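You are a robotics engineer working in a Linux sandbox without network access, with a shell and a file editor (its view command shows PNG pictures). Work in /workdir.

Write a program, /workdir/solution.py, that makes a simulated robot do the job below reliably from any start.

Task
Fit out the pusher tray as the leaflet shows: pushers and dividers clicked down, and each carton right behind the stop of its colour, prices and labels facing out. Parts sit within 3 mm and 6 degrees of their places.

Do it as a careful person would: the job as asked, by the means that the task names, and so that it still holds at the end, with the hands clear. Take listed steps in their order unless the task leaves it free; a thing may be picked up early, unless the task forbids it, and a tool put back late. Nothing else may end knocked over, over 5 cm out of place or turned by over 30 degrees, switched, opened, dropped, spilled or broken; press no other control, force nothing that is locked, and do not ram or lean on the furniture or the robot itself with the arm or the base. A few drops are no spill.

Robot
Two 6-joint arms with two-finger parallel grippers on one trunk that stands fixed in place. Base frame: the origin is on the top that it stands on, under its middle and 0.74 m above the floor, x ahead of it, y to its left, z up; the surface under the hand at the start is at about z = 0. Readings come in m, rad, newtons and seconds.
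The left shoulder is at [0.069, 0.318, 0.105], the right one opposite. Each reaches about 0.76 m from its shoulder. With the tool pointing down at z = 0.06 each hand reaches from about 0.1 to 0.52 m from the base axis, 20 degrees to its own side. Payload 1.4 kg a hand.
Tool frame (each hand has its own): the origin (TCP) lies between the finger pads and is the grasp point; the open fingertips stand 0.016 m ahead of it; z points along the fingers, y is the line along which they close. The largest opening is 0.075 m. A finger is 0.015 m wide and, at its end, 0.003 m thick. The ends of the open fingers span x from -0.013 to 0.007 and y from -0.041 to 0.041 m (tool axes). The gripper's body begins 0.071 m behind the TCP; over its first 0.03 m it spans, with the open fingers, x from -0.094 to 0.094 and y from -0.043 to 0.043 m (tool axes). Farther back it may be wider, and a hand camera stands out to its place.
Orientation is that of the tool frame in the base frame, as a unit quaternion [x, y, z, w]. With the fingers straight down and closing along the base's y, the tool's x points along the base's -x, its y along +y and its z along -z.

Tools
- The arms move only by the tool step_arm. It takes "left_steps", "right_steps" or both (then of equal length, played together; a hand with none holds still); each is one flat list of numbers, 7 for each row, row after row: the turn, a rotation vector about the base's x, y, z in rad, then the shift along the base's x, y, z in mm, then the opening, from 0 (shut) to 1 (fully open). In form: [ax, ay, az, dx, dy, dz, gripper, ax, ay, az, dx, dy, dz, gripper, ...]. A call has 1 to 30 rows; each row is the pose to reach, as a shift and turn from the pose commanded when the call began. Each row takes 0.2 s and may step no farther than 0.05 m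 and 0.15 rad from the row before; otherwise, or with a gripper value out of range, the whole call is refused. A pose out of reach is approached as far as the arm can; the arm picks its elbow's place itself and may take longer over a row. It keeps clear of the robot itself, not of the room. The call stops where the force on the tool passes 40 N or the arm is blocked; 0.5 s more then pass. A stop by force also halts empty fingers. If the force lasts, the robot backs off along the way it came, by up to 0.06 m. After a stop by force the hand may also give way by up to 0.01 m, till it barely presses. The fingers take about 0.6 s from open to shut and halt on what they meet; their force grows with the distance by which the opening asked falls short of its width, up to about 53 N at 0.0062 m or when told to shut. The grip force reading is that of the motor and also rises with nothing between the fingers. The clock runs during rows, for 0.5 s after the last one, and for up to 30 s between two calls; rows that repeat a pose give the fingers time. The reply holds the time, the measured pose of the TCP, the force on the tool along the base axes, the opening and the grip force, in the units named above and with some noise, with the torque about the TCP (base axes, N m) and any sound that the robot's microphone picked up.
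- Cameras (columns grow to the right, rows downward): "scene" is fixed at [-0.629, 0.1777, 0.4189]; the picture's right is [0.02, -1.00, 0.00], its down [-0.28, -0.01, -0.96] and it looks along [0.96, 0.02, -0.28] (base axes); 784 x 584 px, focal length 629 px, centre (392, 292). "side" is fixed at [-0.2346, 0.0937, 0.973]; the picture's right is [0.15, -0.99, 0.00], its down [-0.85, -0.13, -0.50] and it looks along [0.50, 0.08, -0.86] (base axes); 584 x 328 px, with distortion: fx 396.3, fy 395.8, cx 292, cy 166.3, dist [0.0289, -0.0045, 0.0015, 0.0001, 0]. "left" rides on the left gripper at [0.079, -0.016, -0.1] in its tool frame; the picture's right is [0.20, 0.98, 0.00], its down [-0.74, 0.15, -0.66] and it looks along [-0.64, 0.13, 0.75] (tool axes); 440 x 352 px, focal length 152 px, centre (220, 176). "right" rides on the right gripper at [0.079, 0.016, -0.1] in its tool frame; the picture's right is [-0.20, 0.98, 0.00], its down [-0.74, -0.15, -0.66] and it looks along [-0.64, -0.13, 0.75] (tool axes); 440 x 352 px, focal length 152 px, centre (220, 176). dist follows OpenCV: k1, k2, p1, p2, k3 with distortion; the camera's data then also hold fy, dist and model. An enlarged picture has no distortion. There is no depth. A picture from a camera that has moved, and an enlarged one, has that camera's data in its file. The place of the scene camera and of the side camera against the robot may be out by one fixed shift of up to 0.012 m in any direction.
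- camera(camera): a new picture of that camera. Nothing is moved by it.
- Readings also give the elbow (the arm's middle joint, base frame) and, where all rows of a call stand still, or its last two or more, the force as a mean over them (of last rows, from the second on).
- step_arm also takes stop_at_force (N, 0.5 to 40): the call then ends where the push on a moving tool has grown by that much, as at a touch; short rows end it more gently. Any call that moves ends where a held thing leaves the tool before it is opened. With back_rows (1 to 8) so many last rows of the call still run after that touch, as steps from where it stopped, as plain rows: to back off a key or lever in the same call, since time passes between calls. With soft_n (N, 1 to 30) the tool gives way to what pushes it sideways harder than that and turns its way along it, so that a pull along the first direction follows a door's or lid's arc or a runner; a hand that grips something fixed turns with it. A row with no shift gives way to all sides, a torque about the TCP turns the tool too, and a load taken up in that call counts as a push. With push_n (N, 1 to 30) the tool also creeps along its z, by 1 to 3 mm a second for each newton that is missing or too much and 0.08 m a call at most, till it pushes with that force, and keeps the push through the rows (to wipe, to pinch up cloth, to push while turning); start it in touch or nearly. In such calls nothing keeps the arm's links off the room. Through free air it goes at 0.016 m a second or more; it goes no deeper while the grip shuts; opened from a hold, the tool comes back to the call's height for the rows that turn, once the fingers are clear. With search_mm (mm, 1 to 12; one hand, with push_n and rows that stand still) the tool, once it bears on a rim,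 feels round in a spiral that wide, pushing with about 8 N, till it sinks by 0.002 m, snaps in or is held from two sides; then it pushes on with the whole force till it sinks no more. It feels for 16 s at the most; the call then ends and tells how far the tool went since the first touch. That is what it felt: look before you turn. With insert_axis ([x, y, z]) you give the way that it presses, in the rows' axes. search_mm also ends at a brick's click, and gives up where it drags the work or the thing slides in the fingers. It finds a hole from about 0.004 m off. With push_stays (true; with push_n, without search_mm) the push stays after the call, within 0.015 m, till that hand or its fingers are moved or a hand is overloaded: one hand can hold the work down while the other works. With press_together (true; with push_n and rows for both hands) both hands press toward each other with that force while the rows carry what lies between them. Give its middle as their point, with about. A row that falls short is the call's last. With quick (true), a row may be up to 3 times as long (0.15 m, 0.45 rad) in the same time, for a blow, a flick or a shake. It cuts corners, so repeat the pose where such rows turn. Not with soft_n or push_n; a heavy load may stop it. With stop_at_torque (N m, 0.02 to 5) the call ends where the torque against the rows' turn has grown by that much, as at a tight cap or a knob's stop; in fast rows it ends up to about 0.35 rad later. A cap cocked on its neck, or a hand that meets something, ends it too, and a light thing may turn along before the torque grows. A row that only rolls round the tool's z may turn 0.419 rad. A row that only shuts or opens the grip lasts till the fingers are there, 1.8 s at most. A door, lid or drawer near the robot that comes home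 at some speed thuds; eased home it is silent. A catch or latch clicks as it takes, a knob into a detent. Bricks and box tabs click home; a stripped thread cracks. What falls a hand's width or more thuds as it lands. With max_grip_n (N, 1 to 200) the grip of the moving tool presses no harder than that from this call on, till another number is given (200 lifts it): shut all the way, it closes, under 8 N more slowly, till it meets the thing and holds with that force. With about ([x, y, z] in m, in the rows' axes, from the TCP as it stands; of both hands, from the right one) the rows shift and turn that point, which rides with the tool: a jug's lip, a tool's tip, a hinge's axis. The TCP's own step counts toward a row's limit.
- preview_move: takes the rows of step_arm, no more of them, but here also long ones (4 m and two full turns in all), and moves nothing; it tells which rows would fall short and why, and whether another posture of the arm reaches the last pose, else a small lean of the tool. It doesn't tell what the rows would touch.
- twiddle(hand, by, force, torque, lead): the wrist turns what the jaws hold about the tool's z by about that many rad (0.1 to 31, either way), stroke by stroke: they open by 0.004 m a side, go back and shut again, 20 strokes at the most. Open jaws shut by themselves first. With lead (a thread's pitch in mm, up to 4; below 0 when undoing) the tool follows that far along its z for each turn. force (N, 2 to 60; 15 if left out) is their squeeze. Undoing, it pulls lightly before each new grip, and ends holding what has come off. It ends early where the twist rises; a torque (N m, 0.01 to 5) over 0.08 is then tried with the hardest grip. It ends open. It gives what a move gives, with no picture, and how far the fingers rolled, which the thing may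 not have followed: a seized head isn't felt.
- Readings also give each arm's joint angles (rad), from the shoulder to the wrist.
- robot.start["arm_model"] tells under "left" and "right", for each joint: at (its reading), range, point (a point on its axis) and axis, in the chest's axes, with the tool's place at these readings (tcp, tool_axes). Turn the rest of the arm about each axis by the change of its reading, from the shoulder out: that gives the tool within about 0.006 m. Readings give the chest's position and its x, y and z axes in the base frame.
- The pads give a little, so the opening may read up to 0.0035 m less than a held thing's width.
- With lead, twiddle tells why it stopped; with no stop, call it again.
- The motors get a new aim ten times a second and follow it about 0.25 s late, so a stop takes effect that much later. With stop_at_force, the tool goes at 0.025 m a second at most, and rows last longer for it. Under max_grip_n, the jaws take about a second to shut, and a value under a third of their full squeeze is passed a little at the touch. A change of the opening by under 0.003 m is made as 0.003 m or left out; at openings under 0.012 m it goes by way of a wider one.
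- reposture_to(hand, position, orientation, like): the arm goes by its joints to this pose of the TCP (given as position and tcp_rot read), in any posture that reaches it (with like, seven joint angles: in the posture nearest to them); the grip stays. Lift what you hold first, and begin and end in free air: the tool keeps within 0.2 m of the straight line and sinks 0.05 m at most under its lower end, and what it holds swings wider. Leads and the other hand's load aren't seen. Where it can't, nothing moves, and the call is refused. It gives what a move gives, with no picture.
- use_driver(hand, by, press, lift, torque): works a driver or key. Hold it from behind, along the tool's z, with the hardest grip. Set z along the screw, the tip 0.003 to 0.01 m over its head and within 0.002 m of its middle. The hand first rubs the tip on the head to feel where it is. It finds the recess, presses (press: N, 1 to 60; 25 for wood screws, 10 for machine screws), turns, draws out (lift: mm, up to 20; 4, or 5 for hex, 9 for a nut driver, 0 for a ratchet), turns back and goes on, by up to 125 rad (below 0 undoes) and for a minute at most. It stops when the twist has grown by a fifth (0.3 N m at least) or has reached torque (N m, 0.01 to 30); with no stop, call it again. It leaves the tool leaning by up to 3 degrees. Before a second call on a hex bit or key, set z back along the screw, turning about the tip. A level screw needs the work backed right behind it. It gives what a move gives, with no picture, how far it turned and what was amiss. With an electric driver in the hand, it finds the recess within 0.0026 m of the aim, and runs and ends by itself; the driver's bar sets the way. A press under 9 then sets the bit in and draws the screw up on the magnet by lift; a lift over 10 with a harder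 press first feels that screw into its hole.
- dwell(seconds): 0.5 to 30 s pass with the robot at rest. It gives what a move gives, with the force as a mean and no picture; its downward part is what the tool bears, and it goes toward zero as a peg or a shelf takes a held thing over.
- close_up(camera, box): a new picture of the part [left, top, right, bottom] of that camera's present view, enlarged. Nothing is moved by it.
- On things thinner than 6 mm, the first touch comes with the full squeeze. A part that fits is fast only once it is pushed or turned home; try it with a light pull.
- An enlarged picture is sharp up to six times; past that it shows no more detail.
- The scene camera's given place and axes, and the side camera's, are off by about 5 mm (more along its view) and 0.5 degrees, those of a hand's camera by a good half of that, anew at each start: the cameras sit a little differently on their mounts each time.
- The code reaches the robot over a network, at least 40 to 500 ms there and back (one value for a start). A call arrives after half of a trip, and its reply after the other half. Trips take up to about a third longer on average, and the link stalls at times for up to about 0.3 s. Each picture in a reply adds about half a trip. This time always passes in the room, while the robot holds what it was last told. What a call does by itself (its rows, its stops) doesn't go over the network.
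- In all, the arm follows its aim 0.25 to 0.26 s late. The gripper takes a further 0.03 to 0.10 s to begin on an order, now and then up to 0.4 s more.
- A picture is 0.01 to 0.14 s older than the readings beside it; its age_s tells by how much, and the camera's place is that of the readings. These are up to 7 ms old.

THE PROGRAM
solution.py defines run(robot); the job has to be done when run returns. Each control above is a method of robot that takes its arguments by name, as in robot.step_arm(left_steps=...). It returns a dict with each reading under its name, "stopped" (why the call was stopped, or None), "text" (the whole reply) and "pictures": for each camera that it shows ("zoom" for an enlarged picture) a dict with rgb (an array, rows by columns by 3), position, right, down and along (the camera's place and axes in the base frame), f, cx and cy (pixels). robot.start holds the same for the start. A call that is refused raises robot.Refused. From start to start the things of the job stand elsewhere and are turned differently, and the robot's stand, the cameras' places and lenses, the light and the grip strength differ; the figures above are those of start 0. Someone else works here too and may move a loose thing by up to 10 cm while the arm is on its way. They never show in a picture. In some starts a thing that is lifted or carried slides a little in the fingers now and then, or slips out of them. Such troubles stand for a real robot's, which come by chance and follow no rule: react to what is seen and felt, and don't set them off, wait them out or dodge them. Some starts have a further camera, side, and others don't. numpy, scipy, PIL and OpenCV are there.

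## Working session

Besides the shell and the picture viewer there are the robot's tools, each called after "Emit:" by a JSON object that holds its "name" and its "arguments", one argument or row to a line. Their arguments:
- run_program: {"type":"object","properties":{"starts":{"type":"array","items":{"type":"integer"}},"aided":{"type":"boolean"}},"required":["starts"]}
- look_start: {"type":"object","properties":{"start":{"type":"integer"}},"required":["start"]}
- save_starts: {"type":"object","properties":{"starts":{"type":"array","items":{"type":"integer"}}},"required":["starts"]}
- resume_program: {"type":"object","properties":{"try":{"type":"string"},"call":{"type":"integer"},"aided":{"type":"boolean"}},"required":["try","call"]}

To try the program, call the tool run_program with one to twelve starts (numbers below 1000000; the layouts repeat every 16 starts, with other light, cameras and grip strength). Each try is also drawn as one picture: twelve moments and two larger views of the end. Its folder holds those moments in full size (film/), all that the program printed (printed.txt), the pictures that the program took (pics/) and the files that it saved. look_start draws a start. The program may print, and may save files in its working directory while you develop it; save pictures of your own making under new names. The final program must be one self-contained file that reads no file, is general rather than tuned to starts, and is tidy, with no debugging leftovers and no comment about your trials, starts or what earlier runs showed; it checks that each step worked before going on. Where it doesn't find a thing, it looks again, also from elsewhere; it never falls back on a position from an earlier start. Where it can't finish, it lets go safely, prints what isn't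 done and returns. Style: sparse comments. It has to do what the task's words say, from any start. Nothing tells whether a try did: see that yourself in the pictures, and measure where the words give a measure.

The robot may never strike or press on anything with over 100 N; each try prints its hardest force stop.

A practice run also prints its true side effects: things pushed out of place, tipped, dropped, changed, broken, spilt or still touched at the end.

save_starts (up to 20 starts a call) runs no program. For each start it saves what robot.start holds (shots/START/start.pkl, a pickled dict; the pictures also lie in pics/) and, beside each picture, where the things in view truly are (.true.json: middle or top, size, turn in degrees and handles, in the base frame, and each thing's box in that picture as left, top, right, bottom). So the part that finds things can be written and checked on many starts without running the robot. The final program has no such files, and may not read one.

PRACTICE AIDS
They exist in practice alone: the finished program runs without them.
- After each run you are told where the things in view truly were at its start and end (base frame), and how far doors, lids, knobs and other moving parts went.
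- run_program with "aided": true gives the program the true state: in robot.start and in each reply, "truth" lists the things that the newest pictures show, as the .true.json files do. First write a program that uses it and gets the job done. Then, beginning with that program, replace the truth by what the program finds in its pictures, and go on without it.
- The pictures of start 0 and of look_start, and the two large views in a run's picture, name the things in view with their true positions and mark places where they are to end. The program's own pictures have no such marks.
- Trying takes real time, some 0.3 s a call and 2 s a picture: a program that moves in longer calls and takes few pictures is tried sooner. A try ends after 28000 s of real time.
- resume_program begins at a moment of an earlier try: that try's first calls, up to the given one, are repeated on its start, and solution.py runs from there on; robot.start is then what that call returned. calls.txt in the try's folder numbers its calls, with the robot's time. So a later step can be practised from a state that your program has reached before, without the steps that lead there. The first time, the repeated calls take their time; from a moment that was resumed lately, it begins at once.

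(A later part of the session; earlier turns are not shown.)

```bash
cd /workdir; nproc; for d in runs/034_*; do echo $d $(wc -l < $d/calls.txt) $(ls $d/pics/*.png | wc -l) $(stat -c %y $d/solution.py | cut -c12-19) $(ls -tr $d/pics | head -1 | xargs -I{} stat -c %y $d/pics/{} | cut -c12-19) $(ls -tr $d/pics | tail -1 | xargs -I{} stat -c %y $d/pics/{} | cut -c12-19) $(stat -c %y $d/printed.txt | cut -c12-19) "$(tail -1 $d/calls.txt | cut -c1-60)"; done; cat src/20_arm.py
```

```text
2
runs/034_start1008 908 395 16:53:12 00:00:00 00:00:00 17:37:38 908 2074.2 s step_arm
runs/034_start1010 934 398 16:53:11 00:00:00 00:00:00 17:37:19 934 2126.0 s step_arm
runs/034_start1011 3000 1313 16:53:19 00:00:00 00:00:00 19:20:04 3000 7384.6 s step_arm
runs/034_start1012 926 404 16:53:18 00:00:00 00:00:00 17:39:04 926 2290.9 s step_arm
runs/034_start1013 1033 449 16:53:27 00:00:00 00:00:00 17:41:24 1033 2231.9 s step_arm
runs/034_start1014 1023 448 16:53:28 00:00:00 00:00:00 17:47:04 1023 2647.2 s step_arm
runs/034_start1015 824 373 16:53:26 00:00:00 00:00:00 17:32:02 824 1883.5 s step_arm
runs/034_start1017 971 409 16:53:11 00:00:00 00:00:00 17:35:54 971 2186.9 s step_arm
runs/034_start1018 1059 466 16:53:28 00:00:00 00:00:00 17:45:03 1059 2498.4 s step_arm
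runs/034_start1020 910 379 16:53:19 00:00:00 00:00:00 17:39:23 910 2239.3 s step_arm
runs/034_start1022 947 380 16:53:19 00:00:00 00:00:00 17:42:23 947 2506.0 s step_arm
runs/034_start1023 1485 548 16:53:11 00:00:00 00:00:00 18:25:35 1485 4224.1 s step_arm
# ---------------------------------------------------------------- arms

SHOULDER, UPPER, FORE, WRIST, BEND = (0.02, 0.1052), 0.264, 0.2522, 0.074, 0.2403
TOOL = np.array([0.044, 0.0, 0.1663])
STICTION = np.array([0.7, 1.1, 1.3, -1.5, 1.2, 1.1]) * DEG
STIFFNESS = np.array([80, 80, 80, 10, 10, 10])
SHAKE = (1, 1, -1, -1)
OPEN = 0.075


def spin(axis, a):
    R = np.zeros(np.shape(a) + (3, 3))
    i, j = (axis + 1) % 3, (axis + 2) % 3
    R[..., axis, axis] = 1
    R[..., i, i] = R[..., j, j] = np.cos(a)
    R[..., j, i] = np.sin(a)
    R[..., i, j] = -R[..., j, i]
    return R


def forward(q):
    """Poses of the upper arm, the forearm, the wrist and the tool over the arm's foot."""
    lean = np.cumsum(q[..., 1:4], -1)
    spans = np.stack([np.sin(lean - (0, BEND, 0)), np.cos(lean - (0, BEND, 0))], -1) * [[UPPER], [FORE], [WRIST]]
    r, z = np.moveaxis(np.cumsum(np.concatenate([0 * spans[..., :1, :] + SHOULDER, spans], -2), -2), -1, 0)
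    T = np.zeros(q.shape[:-1] + (4, 4, 4))
    T[..., :3, :3, :3] = spin(2, q[..., :1]) @ spin(1, lean)
    T[..., 3, :3, :3] = T[..., 2, :3, :3] @ spin(0, q[..., 4] - PI / 2) @ spin(2, q[..., 5])
    T[..., 3] = np.stack([r * np.cos(q[..., :1]), r * np.sin(q[..., :1]), z, 1 + 0 * z], -1)
    T[..., 3, :3, 3] += T[..., 3, :3, :3] @ TOOL
    return np.moveaxis(T, -3, 0)


def backward(T, foot):
    """Joint angles for tool poses; out of reach the elbow comes out straight."""
    w = T[..., :3, 3] - TOOL[0] * T[..., :3, 0] - TOOL[2] * T[..., :3, 2] - foot
    heading = np.arctan2(w[..., 1], w[..., 0])
    c, s = np.cos(heading), np.sin(heading)
    across = [c * T[..., 1, i] - s * T[..., 0, i] for i in range(3)]
    lean = np.arctan2(c * T[..., 0, 2] + s * T[..., 1, 2], T[..., 2, 2]) % (2 * PI)
    r = np.hypot(w[..., 0], w[..., 1]) - SHOULDER[0] - WRIST * np.sin(lean)
    z = w[..., 2] - SHOULDER[1] - WRIST * np.cos(lean)
    elbow = np.arccos(((r * r + z * z - UPPER ** 2 - FORE ** 2) / (2 * UPPER * FORE)).clip(-1, 1))
    shoulder = np.arctan2(r, z) - np.arctan2(FORE * np.sin(elbow), UPPER + FORE * np.cos(elbow))
    return np.stack([heading, shoulder, elbow + BEND, lean - shoulder - elbow - BEND,
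                     np.arccos(across[2].clip(-1, 1)), np.arctan2(across[0], across[1])], -1)


def outreach(q):
    """How far the wrist stands out from the axis of the arm's foot. On that axis the arm can't be steered."""
    return SHOULDER[0] + np.sin(np.cumsum(q[..., 1:4], -1) - (0, BEND, 0)) @ (UPPER, FORE, WRIST)


def camera_pose(data):
    R = np.array([data['right'], data['down'], data['along']], float).T
    return frame(data['position'], Rotation.from_matrix(R).as_matrix())


class Arm:
    """One arm. Joint angles are as the motors read them; poses are true ones, as far as the trim knows.

    The trim holds six joint offsets, four sags, the camera's offset and the foot's shift."""

    def __init__(self, robot, side):
        self.robot, self.side = robot, side
        self.foot = np.array([0.06, 0.3 if side == 'left' else -0.3, 0.0])
        model = robot.start['arm_model'][side]
        ranges = np.delete(model['range'], 2, 0)
        ranges[0] = np.sort(ranges[0] * model['axis'][0][2])
        self.low, self.high = ranges.T + [[DEG], [-DEG]]
        self.trim, self.tables = np.zeros(19), []
        self.opening, self.squeeze, self.load, self.heard = OPEN, 200, None, set()
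        self.read(robot.start)
        self.aim = self.q
        self.mount = inv(self.tool()) @ camera_pose(robot.start['pictures'][side])

    def read(self, reply):
        R = Rotation.from_quat(reply[self.side + '_tcp_rot']).as_matrix()
        self.q = backward(frame(reply[self.side + '_position'], R), self.foot)
        self.gap = reply[self.side + '_finger_gap']
        self.force = np.array(reply[self.side + '_contact_force'])

    def slack(self, q):
        """How far the joints are from their limits and from a straight elbow."""
        return np.minimum(np.minimum(q - self.low, self.high - q).min(-1), 0.5 * (q[..., 2] - BEND - 0.3))

    def error(self, q, trim):
        lean = np.sin(np.cumsum(q[..., 1:4], -1) - (0, BEND, 0)) * (0.5, 0.3, 0.12)
        weight = np.concatenate([0 * q[..., :1], np.cumsum(lean[..., ::-1], -1)[..., ::-1],
                                 -0.1 * np.cos(q[..., 4:5]), 0 * q[..., :1]], -1)
        return trim[:6] + weight * np.r_[0, trim[6:10], 0]

    def chain(self, q, trim=None):
        trim = self.trim if trim is None else trim
        return frame(self.foot + trim[16:]) @ forward(q + self.error(q, trim))

    def tool(self, q=None):
        return self.chain(self.q if q is None else q)[3]

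    def camera(self, q, trim=None):
        trim = self.trim if trim is None else trim
        return self.chain(q, trim)[3] @ self.mount @ nudge(trim[10:16])

    def hand(self, T, gap):
        return fingers(T, gap) + [(T, PALM), (T @ frame(self.mount[:3, 3]), CAMERA)]

    def body(self, q, gap):
        """The arm as [(pose, shape)]: the hand's four pieces, then the links."""
        *links, T = self.chain(q)
        return self.hand(T, gap) + list(zip(links, LINKS))

    def joints(self, T):
        q = backward(T, self.foot + self.trim[16:])
        return q - self.error(q - self.trim[:6], self.trim)

    def leaning(self, T, pivot):
        """Joint angles for tool poses, tilted outward about the pivot as far as the wrist needs."""
        for _ in range(4):
            q = self.joints(T)
            excess = np.maximum(q[..., 3] - 1.47, 0.2 * (BEND + 0.5 - q[..., 2]))
            tilt = np.zeros(T.shape) + np.eye(4)
            tilt[..., :3, :3] = spin(2, q[..., 0]) @ spin(1, -excess.clip(0, 0.12)) @ spin(2, -q[..., 0])
            T = shifted(tilt @ shifted(T, -pivot), pivot)
        return self.joints(T)

    def give(self, force, point=(0, 0, 0)):
        """How far a force on a point of the tool bends each joint."""
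        P = carried(self.tool(self.q + 1e-4 * np.eye(6)), np.array([point]))[:, 0]
        return (P - place(self.tool(), point)) @ force / 1e-4 / STIFFNESS

    def strained(self):
        """Where the joints are aimed, to judge by the force. A small one is only friction."""
        return self.q - self.give(self.force) * (np.linalg.norm(self.force) > 7)

    def send(self, path, opening=None, squeeze=None):
        """Plays joint angles as rows, one each unless that is too long."""
        self.opening = self.opening if opening is None else opening
        options = {} if squeeze in (None, self.squeeze) else {'max_grip_n': squeeze}
        self.squeeze = squeeze or self.squeeze
        path = [self.aim, *np.clip(path, self.low, self.high)]
        path = [q for start, end in zip(path, path[1:]) for q in self.steps(end, start, 0.047)]
        for i in range(0, len(path), 30):
            A, *poses = forward(np.array([self.aim, *path[i:i + 30]]))[3]
            rows = [np.r_[rotv(T[:3, :3] @ A[:3, :3].T), (T - A)[:3, 3] / MM, self.opening / OPEN] for T in poses]
            reply = self.robot.step_arm(**{self.side + '_steps': np.ravel(rows).tolist()}, **options)
            self.read(reply)
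            self.heard.update(re.findall(r'\b(?:snap|click|pop)\b', reply['text']))
            short = reply['stopped'] or 'out of reach' in reply['text']
            self.aim = self.strained() if short else path[i:i + 30][-1]
            log_reply(self, reply)  #D
            if short:
                raise Trouble(f'the {self.side} arm stopped short' + (f" ({reply['stopped']})" if reply['stopped'] else ''))

    @property
    def snapped(self):
        return bool(self.heard - {'pop'})

    def steps(self, q, start=None, stride=0.04):
        """Joint angles from the aim to q, finely enough for rows."""
        start = self.aim if start is None else start
        T = forward(np.linspace(start, q, 9))[3]
        n = 8 * max(max(np.divide(apart(A, B), (stride, 3 * stride))) for A, B in zip(T, T[1:]))
        return list(np.linspace(start, q, int(n) + 2)[1:])

    def move(self, waypoints, opening=None):
        path = [self.aim]
        for q in waypoints:
            path += self.steps(q, path[-1]) + [q]
        self.send(path[1:], opening)

    def relax(self):
        """Takes the strain off the joints."""
        for _ in range(3):
            self.send([*np.linspace(self.aim, self.q, 5)[1:], self.q])
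            if np.linalg.norm(self.force) < 10:
                break
            self.aim = self.strained()

    def part(self, opening):
        self.relax()
        self.send([self.aim] * 4, opening)

    def holds(self, grasp):
        return max(grasp.width - 6 * MM, 0.9 * MM) < self.gap < grasp.width + 6 * MM

    def miss(self, T):
        """How far the load, or else the tool, is from where a tool pose would have it. Height counts for less."""
        P = place(self.load.grip, self.load.shape.corners) if self.load else np.zeros((1, 3))
        return np.linalg.norm((place(T, P) - place(self.tool(), P)) * (1, 1, 0.4), axis=1).max()

    def settle(self, T, within=1.2 * MM, tries=3):
        """Comes to rest at a pose nearby, in free air. A dying shake frees the joints from their friction."""
        q = self.joints(T)
        if self.slack(q) < -0.03:
            raise Trouble(f'the {self.side} arm is at the end of its range')
        shake = np.outer(np.linspace(1.5, 0.6, 22) * np.resize(SHAKE, 22), STICTION)
        for _ in range(tries):
            self.send([*self.steps(q, stride=0.02), *q + shake, q, q])
            self.aim = (self.aim + self.q) / 2
            if self.miss(T) < within:
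                break
        log('   settle', _, offset(T, self.tool()) * U, '%.1f' % (self.miss(T) * 1e3))  #D

    def creep(self, T, lead=0.0, stride=0.0015):
        """Goes straight and slowly to a pose, shaking the joints that have to move; lead is added to their aim."""
        A, B = self.tool(self.aim), self.tool(self.joints(T) + lead)
        n = int(max(np.divide(apart(A, B), (stride, 5 * stride)))) + 4
        path = self.joints(np.array([blend(A, B, t) for t in np.linspace(0, 1, n)]))
        way = np.tanh((path[-1] - path[0]) / (0.3 * DEG))
        shake = np.outer(np.resize(SHAKE, n)[::-1], np.abs(way) * STICTION * np.sign(way @ STICTION))
        self.send([*path + shake + way * np.abs(STICTION) * (0.3, 0.3, 0.05, 0.3, 0.3, 0.3), path[-1], path[-1]])

    def creep_to(self, T, within=3 * MM):
        """Creeps, and makes up for what the arm has lagged."""
        self.creep(T)
        for _ in range(2):
            log('   creep', (self.tool() - T)[:3, 3] * 1e3, offset(T, self.tool())[3:] / DEG, self.force)  #D
            if not within < apart(T, self.tool())[0] < 0.015:
                break
            if np.linalg.norm(self.force) < 9:
                self.settle(T, tries=1)
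            else:
                self.creep(T, 0.6 * (self.aim - self.q))
        if apart(T, self.tool())[0] > 0.007:
            raise Trouble(f'something is in the way of the {self.side} hand')

    def rub(self, T):
        """Slides to a pose nearby, shaking and pressing down lightly."""
        q = self.joints(T) - 4 * self.give(UP)
        path = np.vstack([np.linspace(self.aim, q, 9)[1:], [q] * 4])
        self.send([*path + np.outer(np.resize(SHAKE, 12), STICTION), q])

    def bear(self, point, most):
        """Presses down at a point ever harder, until something snaps or the force is reached, and eases off.

        Each joint is aimed beyond its place by just what the force bends it, so that the hand stays as it is."""
        start, give = self.q, self.give(UP, place(inv(self.tool()), point))
        with suppress(Trouble):
            for push in np.arange(9, most + 9, 4.5):
                self.send([*np.linspace(self.aim, start - push * give, 4)[1:], start - push * give])
                log('   bear', push, (self.tool() - self.tool(start))[:3, 3] * 1e3, (self.q - start) / DEG, self.force, self.heard)  #D
                if self.snapped or np.linalg.norm(self.force) > most - 3:
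                    break
        self.relax()
```

```bash
cd /workdir; cat src/60_hands.py
```

```text
# ---------------------------------------------------------------- handling the parts

POKES = np.array([turn(z=yaw * DEG) @ turn(y=tilt * DEG) @ turn(z=roll * DEG) @ turn(x=PI) @ shift(0.002, 0, -0.016)
                  for yaw in range(0, 360, 30) for tilt in (0, 15, 30, 45) for roll in (0, 90, 180, 270)])


class Hands(Survey):
    """The single steps: pick up, put down, hand over and press home."""

    may_slide = True

    def look_at(self, arm, thing):
        shot = self.shoot(arm)
        shot.enlarge_on(place(thing.T, thing.shape.corners))
        return shot

    def confirm(self, thing, shot):
        """Where the shot has a resting thing, for the hand that took it."""
        views = shot.views(self.scene(thing))[::-1]
        fit, *wider = (best_fit(views, thing.shape, nearby(thing.T, step * MM), lambda S: belief(S, 0.006, 0.002, 0.012, 0.06), 5)
                       for step in (5, 11, 20))
        for other in wider:
            if other.score > max(fit.score + 0.15, 0.62) and other.seen > 0.7 * fit.seen and self.vacant(thing, other.T):
                fit = other
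        log('   confirm', thing.name, '%.2f' % fit.score, round(fit.seen), offset(thing.T, fit.T) * U)  #D
        keep('confirm', shot, fit)  #D
        if fit.score < (0.31 if thing.kind in STOP_KINDS.values() else 0.4) - 0.05 * min(thing.doubts, 2):
            thing.doubts += 1
            thing.leave(None)
            raise Trouble(f'the {thing.name} is not where it was')
        if self.review([shot], [t for t in self.loose(thing.T[None, :3, 3], 0.15) if t is not thing]):
            raise Trouble(f'something near the {thing.name} has moved')
        return fit

    def check_grip(self, thing, shots):
        """Fits a held thing, which may have slid between the pads. Tells by how much it has."""
        arm, before = thing.arm, thing.T
        if not arm.holds(thing.grasp):
            raise Trouble(f'the {thing.name} has slipped out')
        H, views = arm.tool(), [view for shot in shots for view in shot.views(self.scene(thing))][::-1]

        def prior(T):
            A = adjoint(inv(H) @ T)
            return T, A.T @ np.diag(np.array([0.003, 0.0015, 0.003, 0.012, 0.04, 0.012]) ** -2) @ A

        fit = Fit(views, thing.shape, before, prior(before), (3.5, 2.5, 2, 1.5, 1, 0.7))
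        if fit.score < max(0.55, thing.match - 0.12):
            starts = [H @ shift(x * MM, 0, z * MM) @ turn(y=a * DEG) @ thing.grip
                      for x in (-7, 0, 7) for z in (-6, 0, 6, 12) for a in (0, -8, 8, -17, 17, -28, 28)]
            other = best_fit(views, thing.shape, starts, prior, 5)
            fit = other if other.score > max(fit.score + 0.1, 0.5) else fit
        log('   grip', '%.2f' % fit.score, round(fit.seen), offset(inv(thing.grip), inv(fit.T) @ H) * U, 'gap %.1f' % (arm.gap * 1e3))  #D
        keep('grip', shots, fit)  #D
        thing.match = fit.score
        thing.regrip(inv(H) @ (fit.T if fit.score > 0.35 else before))
        return thing.kind.distance(before, thing.T)

    def shut(self, arm, grasp, thing):
        arm.send([arm.aim] * 4, 0.0, grasp.squeeze)
        log('   shut gap %.1f' % (arm.gap * 1e3), arm.force)  #D
        if not arm.holds(grasp):
            arm.part(grasp.opening)
            raise Trouble(f'the {arm.side} hand did not get hold of the {thing.name}')

    def close_on(self, arm, grasp, thing, T, way=UP):
        """On a flat thing, the fingertips close while they are pressed down."""
        arm.settle(shifted(T, 0.03 * way), 3 * MM, 2)
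        arm.creep_to(T)
        if thing.flat:
            arm.creep(shift(z=-0.007) @ arm.tool(arm.aim))
        self.shut(arm, grasp, thing)

    def withdraw(self, arm, opening):
        """Lets go and rises clear."""
        arm.part(opening)
        arm.creep(shift(z=0.03) @ arm.tool(), stride=0.003)

    def on_tray(self, thing):
        return TRAY.distance(place(inv(self.tray.T) @ thing.T, thing.shape.points)).min() < 3 * MM

    def pick(self, thing, arm, grasp, skew):
        opening = widened(grasp.opening, skew)
        T, way, _ = levelled(thing.T @ grasp.G, opening, skew)
        above = 0.03 * way + 0.04 * UP
        self.descend(arm, shifted(T, above), opening)
        shot = self.look_at(arm, thing)
        fit = self.confirm(thing, shot)
        self.sightings.append(Sighting(shot, thing.spot, fit))
        X = fit.T @ grasp.G
        T = shift(z=max(0, -lowest(fingers(X, opening)))) @ X if thing.flat else levelled(X, opening, skew)[0]
        if np.linalg.norm((fit.T - thing.T)[:2, 3]) > 8 * MM:
            arm.move([arm.leaning(shifted(T, above), T[:3, 3] + above)])
        self.close_on(arm, grasp, thing, T, way)
        free = thing.kind.at_rest(thing.T) and not self.on_tray(thing)
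        thing.home = thing.T if free else thing.home
        raised = (arm.tool() - X)[2, 3] * (not skew)
        thing.take(arm, grasp, inv(shift(z=raised) @ X) @ fit.T)
        arm.creep(shift(z=0.022 if free else 0.05) @ arm.tool(), stride=0.002)
        self.ascend(arm)
        self.check_grip(thing, [self.look_at(arm, thing)])

    def put(self, thing, X):
        """Puts a thing down, unless it has slid so far that this has to be planned anew."""
        arm = thing.arm
        self.descend(arm, shift(z=0.05) @ X @ inv(thing.grip))
        if self.check_grip(thing, [self.look_at(arm, thing)]) > 8 * MM:
            return
        T = X @ inv(thing.grip)
        arm.settle(shift(z=0.02) @ T, 4 * MM, 1)
        arm.creep_to(shift(z=0.004) @ T)
        arm.creep(shift(z=-0.004) @ T, 0.5 * (arm.aim - arm.q))
        opening = thing.grasp.opening
        thing.leave(Spot(thing.kind.settled(thing.T)))
        self.withdraw(arm, opening)
        self.ascend(arm)

    def hand_over(self, thing, X, taker, grasp):
        giver = thing.arm
        self.park(taker)
        self.travel(giver, giver.joints(X @ inv(thing.grip)))
        giver.settle(X @ inv(thing.grip), 4 * MM, 1)
        if self.check_grip(thing, [self.look_at(giver, thing)]) > 8 * MM:
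            return
        self.travel(taker, taker.joints(thing.T @ grasp.G @ shift(z=-0.07)), grasp.opening)
        shot = self.look_at(taker, thing)
        fit = best_fit(shot.views(self.scene(thing))[::-1], thing.shape, nearby(thing.T, 6 * MM, (-6 * MM, 0, 6 * MM)),
                       lambda S: belief(S, 0.006, 0.006, 0.025, 0.025), 5)
        log('   offered', '%.2f' % fit.score, round(fit.seen), offset(thing.T, fit.T) * U)  #D
        keep('offered', shot, fit)  #D
        T = (fit.T if fit.score > 0.35 else thing.T) @ grasp.G
        try:
            taker.settle(T @ shift(z=-0.035), 2.5 * MM)
            taker.creep_to(T, 2 * MM)
            self.shut(taker, grasp, thing)
        except Trouble:
            taker.creep(T @ shift(z=-0.07), stride=0.004)
            raise
        opening = thing.grasp.opening
        thing.take(taker, grasp, inv(grasp.G))
        giver.part(opening)
        giver.creep(giver.tool() @ shift(z=-0.07), stride=0.004)
        self.check_grip(thing, [self.look_at(taker, thing)])
        self.travel(giver, self.rest_posture(giver))

    def elbow_room(self):
        """The shift of the tray, well under 5 cm, that takes the stops' slots away from the arms' feet; or None."""
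        ways = np.array([(d * np.cos(a), d * np.sin(a), 0) for d in (0, 0.022, 0.03, 0.038) for a in np.arange(24) * PI / 12])
        X = shifted(self.tray.T, ways)
        slots = carried(X, np.array([seat.at[:3, 3] for seat in STAGES[2]]))
        far = np.min([np.linalg.norm(slots - arm.foot, axis=2) for arm in self.arms], axis=(0, 2))
        clear = room([(X, TRAY)], self.scene(self.tray) + self.fixtures())
        cost = (0.132 - far).clip(0) + 0.4 * np.linalg.norm(ways, axis=1) + (0.02 - clear).clip(0) + (clear < 0.008)
        return ways[cost.argmin()] if far[0] < 0.118 and ways[cost.argmin()].any() else None

    def slide_tray(self):
        """Draws the empty tray along by its rear rail. That is done once at the most."""
        tray, way, planner = self.tray, self.elbow_room(), Planner(self, self.tray, [])
        if way is None or planner.picks[0].min() == np.inf or len(tray.failures) > 3:
            self.may_slide = False
            return
        arm, grasp = planner.holds[planner.picks[0].argmin()]
        tray.failures.append((arm, grasp, 'pick'))
        self.descend(arm, shift(z=0.07) @ tray.T @ grasp.G, grasp.opening)
        self.close_on(arm, grasp, tray, self.tray_fit(self.look_at(arm, tray)) @ grasp.G)
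        start, self.may_slide = arm.tool(), False
        for pull in np.arange(0, 20, 1.5):
            arm.creep(shift(*way) @ start, arm.give(pull * unit(way)))
            log('   slid', pull, way * 1e3, (arm.tool() - start)[:3, 3] * 1e3, offset(start, arm.tool())[3:] / DEG, arm.force)  #D
            if (way - (arm.tool() - start)[:3, 3]) @ unit(way) < 5 * MM:
                break
        arm.relax()
        self.tray_moved(arm.tool() @ inv(start) @ tray.T)
        self.withdraw(arm, grasp.opening)
        self.ascend(arm)
        self.tray_fit(self.look_at(arm, tray))

    def seat_shot(self, arm, seat):
        shot, long = self.shoot(arm), seat.kind.shape.radius > 0.08
        for P in place(inv(shot.C) @ self.tray.T @ seat.at, [(0, -0.085, 0.01), (0, 0.085, 0.01)] if long else [(0, 0, 0.025)]):
            if shot.wide.shows(P, 10) and shot.wide.pixel(P)[1] < 0.68 * shot.wide.size[1]:
                shot.enlarge(shot.wide.pixel(P), shot.wide.size / (3 if long else 2.5))
        return shot

    def listen(self, arm, thing):
        """A snap tells that the part is home; a pop, that some part has come loose."""
        if 'pop' in arm.heard:
            for part in self.fixed():
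                part.presses_due = part.seat.buttons[:1]
        if arm.snapped and thing.seat.buttons:
            thing.presses_due, thing.clicked = [], True
        arm.heard = set()

    def seat_fit(self, thing, shots):
        """Fits a part in shots that are aligned with the tray. Tells also whether it sits right, or None if it is hidden."""
        S, middle = thing.T, frame(thing.shape.middle)
        starts = [S @ shift(0, y, z) for y, z in ((0, 0), (0.005, 0), (0.01, 0), (-0.004, 0), (0, 0.005), (0, 0.01))]
        views = [view for shot in shots for view in shot.views(self.scene(thing))][::-1]
        seated = Fit(views, thing.shape, S, belief(S, 0.003, 0.001, 0.015, 0.03), (2.5, 2, 1.5, 1, 0.7))
        fit = best_fit(views, thing.shape, starts, lambda T: belief(T, 0.003, 0.002, 0.04, 0.04), 4) if views else seated
        fit = fit if fit.score > seated.score + 0.1 else seated
        off = offset(S @ middle, fit.T @ middle)
        log('   seated?', thing.name, '%.2f' % seated.score, '%.2f' % fit.score, round(fit.seen), off * U)  #D
        keep('seated', shots, fit)  #D
        near = np.linalg.norm(off[:3]) < thing.seat.play and np.linalg.norm(off[3:]) < 5.3 * DEG
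        return fit, None if fit.seen < 25 else bool(near and fit.score > 0.3)

    def check_seat(self, thing, shots):
        """A part that doesn't seem to sit right gets further looks, and counts as loose again unless most show it right."""
        if self.seat_fit(thing, shots)[1] is not False:
            return
        shots = shots + self.aligned(self.inspect(place(thing.T, thing.shape.corners), 3 - len(shots), shots), self.tray.T)
        votes = [self.seat_fit(thing, [shot])[1] for shot in shots]
        if votes.count(True) <= votes.count(False):
            fit = self.seat_fit(thing, shots)[0]
            thing.leave(Spot(fit.T) if fit.score > 0.45 else None)
            raise Trouble(f'the {thing.name} does not sit right')

    def check_facing(self, thing, shots):
        """A part counts as loose again if its print faces the wrong way."""
        for further in (True, True, False):
            flip, margin = facing(thing.kind, thing.T, shots, self.scene(thing))
            log('   faces out?', thing.name, flip is thing.kind.flips[0], round(margin, 1))  #D
            if margin > (1.5 if flip is thing.kind.flips[0] else 3.5):
                break
            if not further:
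                return
            shots = shots + self.aligned(self.inspect(place(thing.T, thing.shape.corners), 1, shots), self.tray.T)
        if flip is not thing.kind.flips[0]:
            thing.leave(Spot(thing.T @ flip))
            raise Trouble(f'the {thing.name} is the wrong way round')

    def poke(self, thing, button):
        """The arm and the pose of its shut fingers for pressing on a part and on nothing else."""
        pokes, options = POKES[np.abs(POKES[:, 0, 0]) > 0.98] if thing.kind is DIVIDER_KIND else POKES, []
        others = self.scene(thing, self.tray) + [(thing.T, trigger) for _, trigger in thing.kind.triggers]
        for arm in self.arms:
            Q = np.array([arm.joints(shift(z=z) @ thing.T @ button @ pokes) for z in (0, 0.014, 0.04)])
            clear = room(arm.hand(shift(z=-0.004) @ thing.T @ button @ pokes, 0.0), others)
            cost = strain(arm, Q) + 0.4 * np.abs(Q[0] - arm.q).sum(1) + 6 * (1 - clear / 0.016).clip(0) ** 2 + 2 * pokes[:, 2, 2]
            space = self.space(arm, parked=True)
            options += [(cost[i], arm, button @ pokes[i]) for i in np.argsort(cost)[:60]
                        if cost[i] < np.inf and space.clearance(Q[1:, i], 0.0).min() > 0.007]
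        if not options:
            raise Trouble(f'no fingertip gets to the {thing.name}')
        return min(options, key=lambda option: option[0])[1:]

    def press(self, thing):
        """Presses a part home, at the next of its buttons."""
        button, *thing.presses_due = thing.presses_due
        arm, poke = self.poke(thing, button)
        self.descend(arm, shift(z=0.045) @ thing.T @ poke, 0.0)
        shot = self.seat_shot(arm, thing.seat)
        tray = self.tray_fit(shot)
        S, shot.correction = tray @ thing.seat.at, self.tray.T @ inv(tray)
        if not thing.clicked:
            self.check_seat(thing, [shot])
        if apart(arm.tool(), S @ poke)[0] > 0.06:
            self.descend(arm, shift(z=0.045) @ S @ poke, 0.0)
        arm.heard = set()
        arm.settle(shift(z=0.014) @ S @ poke, 2.5 * MM, 2)
        arm.creep(shift(z=-0.002) @ S @ poke)
        arm.bear((S @ button)[:3, 3], 39)
        self.listen(arm, thing)
        arm.creep(shift(z=0.03) @ S @ poke, stride=0.004)
        self.ascend(arm)


class Fitting:
    """Brings a held part into its seat by sight. A small part is watched by the other hand's camera as well."""

    PROBES = [(0, 0), (0, 0), (0.7, 0), (-0.7, 0), (0, -1), (0, 1), (0.7, -1), (-0.7, -1)]
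    RUBS = [(0, -0.7), (0, -4.5), (0, 3.5), (2.5, -0.7), (-2.5, -0.7)]
    RIM, SWING = 10 * MM, np.eye(6)[1]

    def __init__(self, hands, thing, seat, X):
        self.hands, self.thing, self.seat, self.arm = hands, thing, seat, thing.arm
        self.S, self.watcher = hands.tray.T @ seat.at, None
        self.flip = inv(self.S) @ X

    def posture(self, E):
        return self.seat.posture(self.arm, self.S, E, self.flip @ inv(self.thing.grip))

    def over(self, E):
        return self.arm.tool(self.posture(E))

    def post_watcher(self):
        hands, corners = self.hands, self.thing.shape.corners
        space = hands.space(hands.other(self.arm))
        space.obstacles += self.arm.body(self.posture(np.eye(4)), OPEN)
        P = np.vstack([place(T, corners) for T in (self.S @ self.seat.entry[0], self.S @ self.seat.entry[-1])])
        swept = sum((self.arm.body(self.posture(E), OPEN) for E in self.seat.path), [])
        q, _ = hands.outlook(space, P, np.ones(len(P)), normal=self.S[:3, 1], shunned=swept)
        if q is not None:
            with suppress(NoWay):
                hands.travel(space.arm, q, OPEN)
                self.watcher = space.arm

    def shots(self):
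        """What both cameras see, as the holding hand has the tray."""
        hands, shot = self.hands, self.hands.seat_shot(self.arm, self.seat)
        tray = hands.tray_fit(shot)
        self.S = tray @ self.seat.at
        return [shot] + hands.aligned([hands.look_at(self.watcher, self.thing)] if self.watcher else [], tray)

    def look(self):
        """Finds the seat and the part anew. Tells how far the part has slid in the fingers."""
        thing, shots = self.thing, self.shots()
        slid = self.hands.check_grip(thing, shots)
        if thing.kind.marks and thing.match > 0.5:
            flip, margin = facing(thing.kind, thing.T, shots, self.hands.scene(thing))
            log('   facing', flip is thing.kind.flips[0], round(margin, 1))  #D
            if margin > 3 and flip is not thing.kind.flips[0]:
                thing.regrip(thing.grip @ flip)
                raise Trouble(f'the {thing.name} is the wrong way round')
        return slid

    def line_up(self, E, within):
        self.arm.settle(self.over(E), 2.5 * MM, 2)
        for _ in range(2):
            self.look()
            if self.arm.miss(self.over(E)) > within:
                self.arm.settle(self.over(E), within)
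            if self.seat.push or self.arm.miss(self.over(E)) < within:
                break

    def thread(self):
        """Brings a carton's foot in between the dividers, and on to just over its place."""
        above, between, last = self.seat.entry
        for _ in range(4):
            self.line_up(above, 1.3 * MM)
            self.arm.creep(self.over(between))
            if self.look() < 3.5 * MM and apart(self.arm.tool(), self.over(between))[0] < 7 * MM:
                self.arm.creep_to(self.over(last @ shift(0, 0.001, 0.002)), 5 * MM)
                return self.line_up(last, 1.3 * MM)
            self.arm.creep(self.over(above))
        raise Trouble(f'the {self.thing.name} does not go in')

    def snug(self):
        """Lowers a carton almost to the floor and brings its foot up against the stop."""
        arm, aim = self.arm, np.array([0, 2.5, 2]) * MM
        for k in range(4):
            arm.creep(self.over(shift(*aim)))
            if k:
                self.look()
            foot = offset(self.S, self.thing.T)[:3]
            log('   snug', aim * 1e3, offset(self.S, self.thing.T) * U, arm.force)  #D
            if k and foot[1] < 0.4 * MM and abs(foot[0]) < 1.5 * MM:
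                return
            aim += ((0, -1.8 * MM, 1.5 * MM) - foot) * (0.5, 1, 0.6)

    def foot(self, q):
        """The corners of the part's underside over its seat, for a posture."""
        P = self.thing.shape.corners
        return place(inv(self.S) @ self.arm.tool(q) @ self.thing.grip, P[P[:, 2] < 0.1 * MM])

    def swung(self, q, height, measure=np.mean):
        """The posture with only the shoulder turned, until the underside is at a height."""
        z = [measure(self.foot(q + d * self.SWING)[:, 2]) for d in (0, -0.01)]
        return q - 0.01 * self.SWING * (height - z[0]) / (z[1] - z[0])

    def poise(self, probe):
        """Comes to rest where the shoulder alone takes the part into its notches, so that the other joints stay put."""
        arm, mouth = self.arm, self.posture(probe @ shift(0, -0.7 * MM, self.RIM))
        q = self.swung(mouth, self.RIM + 6 * MM, np.min)
        for _ in range(7):
            arm.settle(arm.tool(q), tries=1)
            through = self.swung(arm.q, self.RIM)
            error = np.abs(self.foot(through) - self.foot(mouth)).max(0)
            log('   poise', np.round(error * 1e3, 2).tolist())  #D
            if (error < np.array([0.45, 0.7, 2]) * MM).all():
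                break
            q = q - 0.5 * (through - mouth)

    def on_rim(self):
        log('   height', (self.foot(self.arm.q)[:, 2] * 1e3), self.foot(self.arm.q).mean(0) * 1e3, self.arm.force, self.arm.heard)  #D
        return self.foot(self.arm.q)[:, 2].max() > 8.5 * MM

    def swing_down(self):
        """Turns the shoulder, which lags, on and on until the part is in the rails or bears on them."""
        arm = self.arm
        step = self.swung(arm.q, self.RIM - 6 * MM) - arm.q
        for _ in range(7):
            arm.creep(arm.tool(arm.aim + step))
            step, heights = 0.5 * DEG * self.SWING, self.foot(arm.q)[:, 2]
            log('   swing %.1f %.1f lag %.2f' % (heights.min() * 1e3, heights.max() * 1e3, (arm.aim - arm.q)[1] / DEG), arm.force)  #D
            if heights.max() < 7.5 * MM or heights.min() < 3.5 * MM or (arm.aim - arm.q) @ self.SWING > 2.4 * DEG:
                break

    def swing_in(self, probe):
        """Lowers a long part into both rails. A divider that lands on a rim is rubbed about on it."""
        arm = self.arm
        self.poise(probe)
        self.swing_down()
        for x, y in self.RUBS if self.thing.kind is DIVIDER_KIND else ():
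            if not self.on_rim():
                break
            height = min(self.foot(arm.q)[:, 2].mean(), self.RIM)
            arm.rub(self.over(probe @ shift(x * MM, y * MM, height)))
        if self.on_rim():
            return False
        arm.creep(self.over(shift(0, -0.7 * MM, -MM)))
        if not arm.snapped:
            self.look()
        self.on_rim()  #D
        return arm.snapped or self.foot(arm.q)[:, 2].max() < 6.5 * MM

    def drop_in(self, probe):
        """Lowers a stop into its slot."""
        arm, T = self.arm, self.over(probe)
        for z in (6, -1, -5):
            arm.creep(shift(z=z * MM) @ T)
            height = (arm.tool() - T)[2, 3]
            log('   lower', z, (arm.tool() - T)[:3, 3] * 1e3, offset(T, arm.tool())[3:] / DEG, arm.force, arm.heard)  #D
            if not 4.5 * MM < height < 11.5 * MM:
                break
        return height < 4.5 * MM

    def insert(self):
        """Lowers the part into its slots. If it lands on a rim, it is tried again a little to the side."""
        arm, thing, (*before, last) = self.arm, self.thing, self.seat.entry
        for E in before:
            self.line_up(E, 2 * MM)
            arm.creep_to(self.over(last))
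        for x, y in self.PROBES:
            probe = shift(x * MM, y * MM)
            self.line_up(probe @ last, (4 if self.seat.buttons else 1.2) * MM)
            if not thing.kind.spared([thing.grasp])[0]:
                break
            if self.swing_in(probe) if self.seat.buttons else self.drop_in(probe):
                return
            arm.creep(self.over(last))
        arm.creep(self.over(self.seat.entry[0]))
        raise Trouble(f'the {thing.name} does not go in')

    def run(self):
        hands, thing, seat, arm = self.hands, self.thing, self.seat, self.arm
        hands.descend(arm, self.over(shift(z=0.025) @ seat.entry[0]))
        if not seat.buttons:
            self.post_watcher()
        self.look()
        arm.heard = set()
        if seat.push:
            self.insert()
            if not arm.snapped:
                arm.bear(arm.tool()[:3, 3], seat.push)
        else:
            self.thread()
            self.snug()
        opening = thing.grasp.parting
        thing.leave(hands.tray.spot, seat)
        thing.presses_due = seat.buttons
        hands.listen(arm, thing)
        hands.withdraw(arm, opening)
        if not seat.buttons:
            arm.move(hands.ladder(arm, arm.tool(arm.aim), arm.gap)[:3])
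            shots = self.shots()
            for shot in shots:
                shot.correction = thing.T @ inv(self.S) @ shot.correction
            hands.check_seat(thing, shots)
        hands.ascend(arm)
```

```bash
cd /workdir; cat src/70_job.py src/47_find.py; tail -75 runs/034_start1022/calls.txt | cut -c1-220
```

```text
# ---------------------------------------------------------------- the job

class Job(Hands):
    stage = 0

    def free(self, seats):
        return [seat for seat in seats if not any(t.seat is seat for t in self.things)]

    def hindrance(self, thing, seat, seats):
        """How hard the seats of other kinds are to get at with this one filled."""
        spot, total = thing.spot, 0.0
        thing.spot, thing.seat = self.tray.spot, seat
        for other in seats:
            if other.kind is not thing.kind:
                later = next(t for t in self.things if t.kind is other.kind)
                total += min(Planner(self, later, [other]).ends[1].min(), 30)
        thing.spot, thing.seat = spot, None
        return total

    def cheapest(self, seats, most=np.inf):
        """The cost of the best plan for one of the seats, its thing and the seats open to that."""
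        best = most, None, None
        for thing in self.things:
            goals = [seat for seat in seats if seat.kind is thing.kind]
            if goals and thing.spot and not thing.seat:
                in_the_way = self.on_tray(thing) or not thing.kind.at_rest(thing.T)
                extra = self.hindrance(thing, goals[0], seats) / 2 - 25 * in_the_way
                plan = Planner(self, thing, goals).search(best[0] - extra)
                if plan:
                    best = plan[0] + extra, thing, goals
        return best

    def choose(self, seats):
        """The next thing to move and where to: into the tray, or out of the way of what is to go there."""
        cost, *choice = self.cheapest(seats)
        wanted = [t for t in self.loose() if any(seat.kind is t.kind for seat in seats)]
        P = np.array([t.T[:3, 3] for t in wanted] + [(self.tray.T @ seat.at)[:3, 3] for seat in seats])
        for blocker in self.loose(P, 0.16) if cost > 8 else ():
            if blocker.kind in CARTON_KINDS.values() or blocker.kind is DIVIDER_KIND:
                spot, blocker.spot = blocker.spot, None
                relieved = self.cheapest(seats, min(cost, 30) - 3.5)
                blocker.spot = spot
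                if relieved[1]:
                    spots = self.free_spots(blocker, 400)
                    away = cdist(spots[:, :3, 3], np.vstack([P, self.tray.T[:3, 3]])).min(1) > 0.22
                    spots = spots[away][np.argsort(np.linalg.norm((spots[away] - spot.T)[:, :3, 3], axis=1))[:24]]
                    plan = len(spots) and Planner(self, blocker, list(spots)).search(cost - relieved[0])
                    if plan:
                        cost, choice = relieved[0] + max(plan[0], 3.5), (blocker, list(spots))
        if not choice[0]:
            self.forget(wanted + self.missing())
            raise Stuck('no way was found to fit the next part')
        return choice

    def carry(self, thing, goals):
        for _ in range(8):
            plan = Planner(self, thing, goals).search()
            if not plan:
                raise Trouble(f'no way was found for the {thing.name}')
            _, ((arm, grasp, X, how), *rest), skew = plan
            log('STEP', thing.name, 'held' if thing.arm else thing.T[:3, 3] * 1e3, '%.1f' % plan[0], show(plan[1]), round(skew / DEG))  #D
            step = how if thing.arm else 'pick'
            hold = rest[0][:2] if step == 'air' else (arm, grasp)
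            try:
                if step == 'pick':
                    self.pick(thing, arm, grasp, skew)
                elif step == 'air':
                    self.hand_over(thing, X, *hold)
                elif step == 'table':
                    self.put(thing, X)
                else:
                    return Fitting(self, thing, step, X).run()
            except Trouble:
                thing.failures += [(*hold, step)] * (thing.T is not None)
                if thing.arm and isinstance(step, Seat):
                    self.forget(self.missing())
                raise
            if not (rest or thing.arm):
                return
            checkpoint(self)  #D

    def recover(self):
        for arm in self.arms:
            if arm.load:
                arm.send([arm.aim] * 3, 0.0)
                if not arm.holds(arm.load.grasp):
                    arm.load.leave(None)
            elif arm.gap > arm.opening + 1.5 * MM:
                arm.part(min(OPEN, arm.gap + 0.011))
            self.ascend(arm)

    def set_aside(self, thing):
        rest = thing.kind.rests[-1] if thing.kind in STOP_KINDS.values() else np.eye(4)
        self.carry(thing, [thing.home] * (thing.home is not None) + list(self.free_spots(thing, 30) @ rest))

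    def check_front(self):
        """Looks over what was last put into each lane."""
        filled = {t.seat: t for t in self.things}
        things = [filled.get(carton) or filled[stop] for stop, carton in zip(*STAGES[2:]) if stop in filled]
        if things:
            shots = self.aligned(self.inspect(np.vstack([place(t.T, t.shape.corners) for t in things]), 2), self.tray.T)
            for thing in things:
                self.check_seat(thing, shots)
                self.check_facing(thing, shots)

    def advance(self):
        """Does the next thing that is to be done. False when there is none."""
        held = [t for t in self.things if t.arm]
        unclicked = [t for t in self.things if t.seat and t.seat.buttons and (t.presses_due or not t.clicked)]
        stage, seats = next(((k, free) for k, free in enumerate(map(self.free, STAGES)) if free), (len(STAGES), []))
        if held:
            goals = [seat for seat in seats if seat.kind is held[0].kind]
            if goals and not unclicked and not self.lost() and Planner(self, held[0], goals).search():
                self.carry(held[0], goals)
            else:
                self.set_aside(held[0])
        elif unclicked and unclicked[0].presses_due:
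            self.press(unclicked[0])
        elif unclicked:
            unclicked[0].leave(Spot(unclicked[0].T))
            raise Trouble(f'the {unclicked[0].name} does not click')
        elif self.may_slide:
            self.slide_tray()
        else:
            if stage > self.stage:
                self.check_front()
            self.stage = stage
            if not seats:
                return False
            self.seek()
            self.carry(*self.choose(seats))
            adjust(self.arms, self.sightings)
        return True

    def let_go(self, arm):
        """Puts down what the arm still holds; failing that, lowers it where it is until it bears on something."""
        with suppress(Trouble):
            self.set_aside(arm.load)
        with suppress(Trouble):
            while arm.load and self.space(arm).height(arm.q[None])[0] > 2 * MM:
                arm.creep_to(shift(z=-0.01) @ arm.tool())
        if arm.load:
            arm.load.leave(None)
            self.withdraw(arm, min(OPEN, arm.gap + 0.02))

    def work(self):
        setbacks, shaken = 0, False
        while setbacks < 30:
            checkpoint(self)  #D
            try:
                if shaken:
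                    self.recover()
                shaken = False
                if self.table is None:
                    self.survey()
                elif not self.advance():
                    break
            except Exception as trouble:
                print(f'Trying again: {trouble}.')
                log('TROUBLE', trouble, '' if isinstance(trouble, Trouble) else __import__('traceback').format_exc()); halt(self)  #D
                setbacks, shaken = setbacks + (8 if isinstance(trouble, Stuck) else 1), True

    def finish(self):
        for arm in self.arms:
            with suppress(Trouble, self.robot.Refused):
                if arm.load:
                    self.let_go(arm)
                self.park(arm)
        done = [t.seat for t in self.things if t.seat and (t.clicked or not t.seat.buttons)]
        left = [seat.kind.name for seats in STAGES for seat in seats if seat not in done]
        print('Not fitted: ' + ', '.join(left) + '.' if left else 'All parts are fitted.')


def run(robot):
    job = Job(robot)
    job.work()
    job.finish()
class Evidence:
    """What the shots say fills each cell over the table, leaving out what known things explain."""

    CELL = np.array([0.005, 0.005, 0.008])

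    def __init__(self, shots, known, area):
        low, high = area.min(0)[:2] - 0.14, area.max(0)[:2] + 0.14
        self.origin = np.r_[low, 0.004]
        self.size = np.r_[np.ceil((high - low) / self.CELL[:2]), 13].astype(int)
        self.P = P = np.float32(self.origin) + np.indices(self.size, np.float32).reshape(3, -1).T * np.float32(self.CELL)
        self.inside = (cKDTree(area[:, :2]).query(P[::13, :2])[0] < 0.075).reshape(self.size[:2])
        self.votes = np.zeros((len(STUFF), len(P)), np.float32)
        for shot in shots:
            C, scene = shot.C, known + shot.robot()
            X = place(np.float32(inv(C)), P)
            far = np.linalg.norm(X, axis=1)
            left = (far < 0.65) & (C[2, 3] - P[:, 2] > 0.33 * far)
            for pic in shot.pictures[::-1]:
                i = np.flatnonzero(left)
                i = i[pic.shows(X[i], 1)]
                left[i] = False
                grid = np.stack(np.meshgrid(*(np.arange(2, n, 4) for n in pic.size)), -1)
                depth, rgb = cast(scene, C[:3, 3], pic.ray(grid.reshape(-1, 2)) @ C[:3, :3].T)
                depth = cv2.erode(depth.reshape(grid.shape[:2]), np.ones((3, 3)))
                expected = cv2.dilate(classify(rgb).reshape(depth.shape), np.ones((3, 3)))
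                u, v = pic.pixel(X[i]).astype(int).T
                stuff, cell = pic.stuff[v, u], (v // 4, u // 4)
                stuff[(stuff == STUFF['dark']) & (stuff == expected[cell])] = STUFF['unchanged']
                new = (far[i] < depth[cell] + 0.005) & ((stuff == STUFF['table']) | (stuff != expected[cell]))
                self.votes[stuff[new], i[new]] += np.minimum(1, pic.f / far[i[new]] / 900)
        for T, shape in known:
            self.explain(T, shape)

    def explain(self, T, shape):
        corners, votes = place(T, shape.corners), self.votes[:STUFF['red']] if shape in (TRAY, HOLDER) else self.votes
        near = np.flatnonzero(((self.P > corners.min(0) - 0.02) & (self.P < corners.max(0) + 0.02)).all(1))
        for i in np.array_split(near, len(near) // 5000 + 1):
            votes[:, i[shape.distance(place(inv(T), self.P[i])) < min(0.002 + 0.04 * shape.radius, 0.015)]] = 0

    def field(self, kind):
        """How much each cell is like the kind, apart from patches that are too broad for it."""
        against = self.votes[STUFF['table']] + self.votes[STUFF['unchanged']] * (0.1 if STUFF['dark'] in kind.stuff else 1)
        E = (self.votes[kind.stuff].sum(0) - 1.5 * against) / (self.votes.sum(0) + 0.3)
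        E, n = E.reshape(self.size), int(2 * np.median(kind.shape.half) / self.CELL[0]) + 7
        return E - 0.7 * cv2.morphologyEx(E, cv2.MORPH_OPEN, cv2.getStructuringElement(cv2.MORPH_ELLIPSE, (n, n))).clip(0)

    def support(self, E, kind, poses):
        """How well the shape in these poses matches a field."""
        on, off = (E[(*np.moveaxis(np.round((carried(poses, P[:150]) - self.origin) / self.CELL).astype(int)
                                   .clip(0, self.size - 1), -1, 0),)] for P in kind.probes)
        return on.mean(-1) - np.maximum(1.1 * off, 0.15 * off).mean(-1) + 40 * lowest([(poses, kind.shape)]).clip(None, 0)

    def askew(self, kind, count):
        """The best poses at any height and slant, as of a thing that has fallen on others."""
        E, rng, found = self.field(kind), np.random.default_rng(count), []
        for T in [T for level in (0, 2, 4, 7) for T in self.guesses(kind, 5, level=level)]:
            middle, mean, spread = place(T, kind.shape.middle), np.zeros(6), np.r_[[0.01] * 3, 0.3, 0.3, 0.15]
            for _ in range(8):
                D = rng.normal(mean, spread, (300, 6))
                X = np.tile(T, (len(D), 1, 1))
                X[:, :3] = Rotation.from_rotvec(D[:, 3:]).as_matrix() @ shifted(T, -middle)[:3]
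                X = shifted(X, middle + D[:, :3])
                score = self.support(E, kind, X)
                best = D[np.argsort(-score)[:30]]
                mean, spread = best.mean(0), 1.15 * best.std(0)
            found.append((score.max(), X[score.argmax()]))
        return [T for _, T in sorted(found, key=lambda f: -f[0])[:count]]

    def guesses(self, kind, count, yaws=np.arange(0, 360, 5) * DEG, level=0):
        """The poses of rest, so many cells over the table, in which the kind's shape matches the cells best."""
        pad = int(kind.shape.radius / self.CELL[0]) + 6
        E = np.pad(self.field(kind)[..., level:], ((pad, pad), (pad, pad), (0, level)))
        strides, found = np.array(E.strides) // E.itemsize, []
        for R, on, off in kind.templates:
            layer = int(on[np.linalg.norm(on[:, :2], axis=1).argmin(), 2] / self.CELL[2])
            cells = np.argwhere(cv2.dilate(E[..., layer].copy(), np.ones((3, 3))) * np.pad(self.inside, pad) > 0.2)
            for yaw in yaws if len(cells) else []:
                a, b = (np.take(E, (cells @ strides[:2])[:, None] + (np.round(
                    (place(turn(z=yaw), P) - (0, 0, 0.004)) / self.CELL).astype(int) @ strides)) for P in (on, off))
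                score = a.mean(1) - np.maximum(1.1 * b, 0.15 * b).mean(1)
                for k in np.argsort(-score)[:150]:
                    if score[k] > 0:
                        found.append((score[k], *self.origin[:2] + (cells[k] - pad) * self.CELL[:2], yaw, R))
        guesses, places = [], []
        for score, x, y, yaw, R in sorted(found, key=lambda f: -f[0])[:5000]:
            T = flat(x, y, yaw, level * self.CELL[2]) @ R
            near = [S for S, at in zip(guesses, places) if np.hypot(x - at[0], y - at[1]) < 0.07]
            if len(near) < 4 and all(kind.distance(T, S) > 0.014 + 0.05 * kind.shape.radius for S in near):
                guesses.append(T)
                places.append((x, y))
                if len(guesses) == count:
                    break
        return guesses


class Match:
    """A guess of where a thing rests, fitted to the shots that show it best. One that is askew may rise and tilt."""

    def __init__(self, kind, T, shots, others, reach=8, most=4):
        shape = kind.shape
        P = place(T, shape.points[::len(shape.points) // 50 + 1])
        worth = [np.minimum(shot.detail(P, others)[2], 1200).mean() for shot in shots]
        shots = [shots[i] for i in np.argsort(worth)[::-1][:most] if worth[i] > max(60, 0.4 * max(worth))]
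        views = [[v for v in shot.views(others) if v[0].shows(place(inv(v[1]), P)).any()] for shot in shots]
        level, across = kind.at_rest(T), 1.5 * reach * MM
        up, tilt = (1.2 * MM, 0.4 * DEG) if level else (across, 0.02 * reach)
        prior = belief(T, across, up, tilt, across / shape.radius)
        T = Fit([v for some in views for v in some], shape, T, prior, np.geomspace(reach, 2, 5), 11).T
        prior = belief(T, 2.5 * MM, 2 * MM, 0.5 * DEG, 1 * DEG)
        self.fits = {shot: Fit(some, shape, T, prior, (3, 2, 1.3, 0.8)) for shot, some in zip(shots, views)}
        self.kind, self.T = kind, kind.settled(T) if level or kind.at_rest(T, 4 * MM) else T
        self.seen = sum(fit.seen for fit in self.fits.values())
        self.score = sum(fit.hits for fit in self.fits.values()) / max(self.seen + 10, 90)
        if self.T is T:
            self.score -= 0.03 + 20 * max(0, -lowest([(T, shape)]))


def facing(kind, T, shots, others):
    """The flip of a pose that fits the print on the thing best, and by how much."""
    P, normals, printed, (low, high) = kind.marks
    merit = np.array([-6.0 * ((T @ F)[2, 2] < -0.5) for F in kind.flips])
    for shot in shots:
        if np.linalg.norm(shot.C[:3, 3] - T[:3, 3]) < 0.45 and shot.wide.shows(place(inv(shot.C), T[:3, 3])):
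            for k, F in enumerate(kind.flips):
                X = place(T @ F, P)
                slant = (unit(shot.C[:3, 3] - X) * (normals @ (T @ F)[:3, :3].T)).sum(1)
                best, uv, fine = shot.detail(X, others)
                weight = (fine * slant / 300 - 0.4).clip(0, 1)
                i = np.flatnonzero(weight)
                rgb = np.array([shot.pictures[n].rgb[v, u] for n, (u, v) in zip(best[i], uv[i].astype(int))]).reshape(-1, 3)
                r, g, b = np.log(rgb + 4).T
                inked = (0 < r - g) & (r - g < 0.26) & (low < g - b) & (g - b < high)
                merit[k] -= 0.2 * weight[i] @ np.abs(np.where(inked, 1, 0.5 * (classify(rgb) != kind.stuff[0])) - printed[i])
    order = np.argsort(-merit)
    return kind.flips[order[0]], merit[order[0]] - merit[order[1]]


873 2361.5 s step_arm
874 2367.5 s step_arm
875 2367.9 s camera
876 2368.7 s close_up
877 2369.6 s camera
878 2370.3 s close_up
879 2376.9 s step_arm
880 2380.9 s step_arm
881 2381.3 s camera
882 2382.0 s close_up
883 2383.0 s camera
884 2383.7 s close_up
885 2391.3 s step_arm
886 2397.3 s step_arm
887 2403.3 s step_arm
888 2403.8 s camera
889 2404.4 s close_up
890 2405.4 s camera
891 2406.1 s close_up
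892 2412.8 s step_arm
893 2415.6 s step_arm
894 2418.3 s step_arm
895 2418.8 s camera
896 2419.5 s close_up
897 2420.5 s camera
898 2421.2 s close_up
899 2424.4 s step_arm
900 2424.8 s camera
901 2425.5 s close_up
902 2426.5 s camera
903 2427.2 s close_up
904 2429.8 s step_arm
905 2431.6 s step_arm
906 2435.6 s step_arm
907 2437.4 s step_arm
908 2437.8 s camera
909 2438.5 s close_up
910 2439.5 s camera
911 2440.2 s close_up
912 2449.8 s step_arm
913 2453.4 s step_arm
914 2456.3 s step_arm
915 2456.8 s camera
916 2457.5 s close_up
917 2464.4 s step_arm
918 2469.9 s step_arm
919 2471.3 s step_arm
920 2474.1 s step_arm
921 2475.3 s step_arm
922 2476.5 s step_arm
923 2477.7 s step_arm
924 2478.9 s step_arm
925 2480.0 s step_arm
926 2481.2 s step_arm
927 2482.4 s step_arm
928 2483.6 s step_arm
929 2484.8 s step_arm
930 2485.9 s step_arm
931 2487.1 s step_arm
932 2488.3 s step_arm
933 2489.5 s step_arm
934 2490.7 s step_arm
935 2491.8 s step_arm
936 2493.0 s step_arm
937 2494.2 s step_arm
938 2495.4 s step_arm
939 2496.6 s step_arm
940 2497.7 s step_arm
941 2498.9 s step_arm
942 2500.1 s step_arm
943 2501.3 s step_arm
944 2502.5 s step_arm
945 2503.7 s step_arm
946 2504.8 s step_arm
947 2506.0 s step_arm
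```

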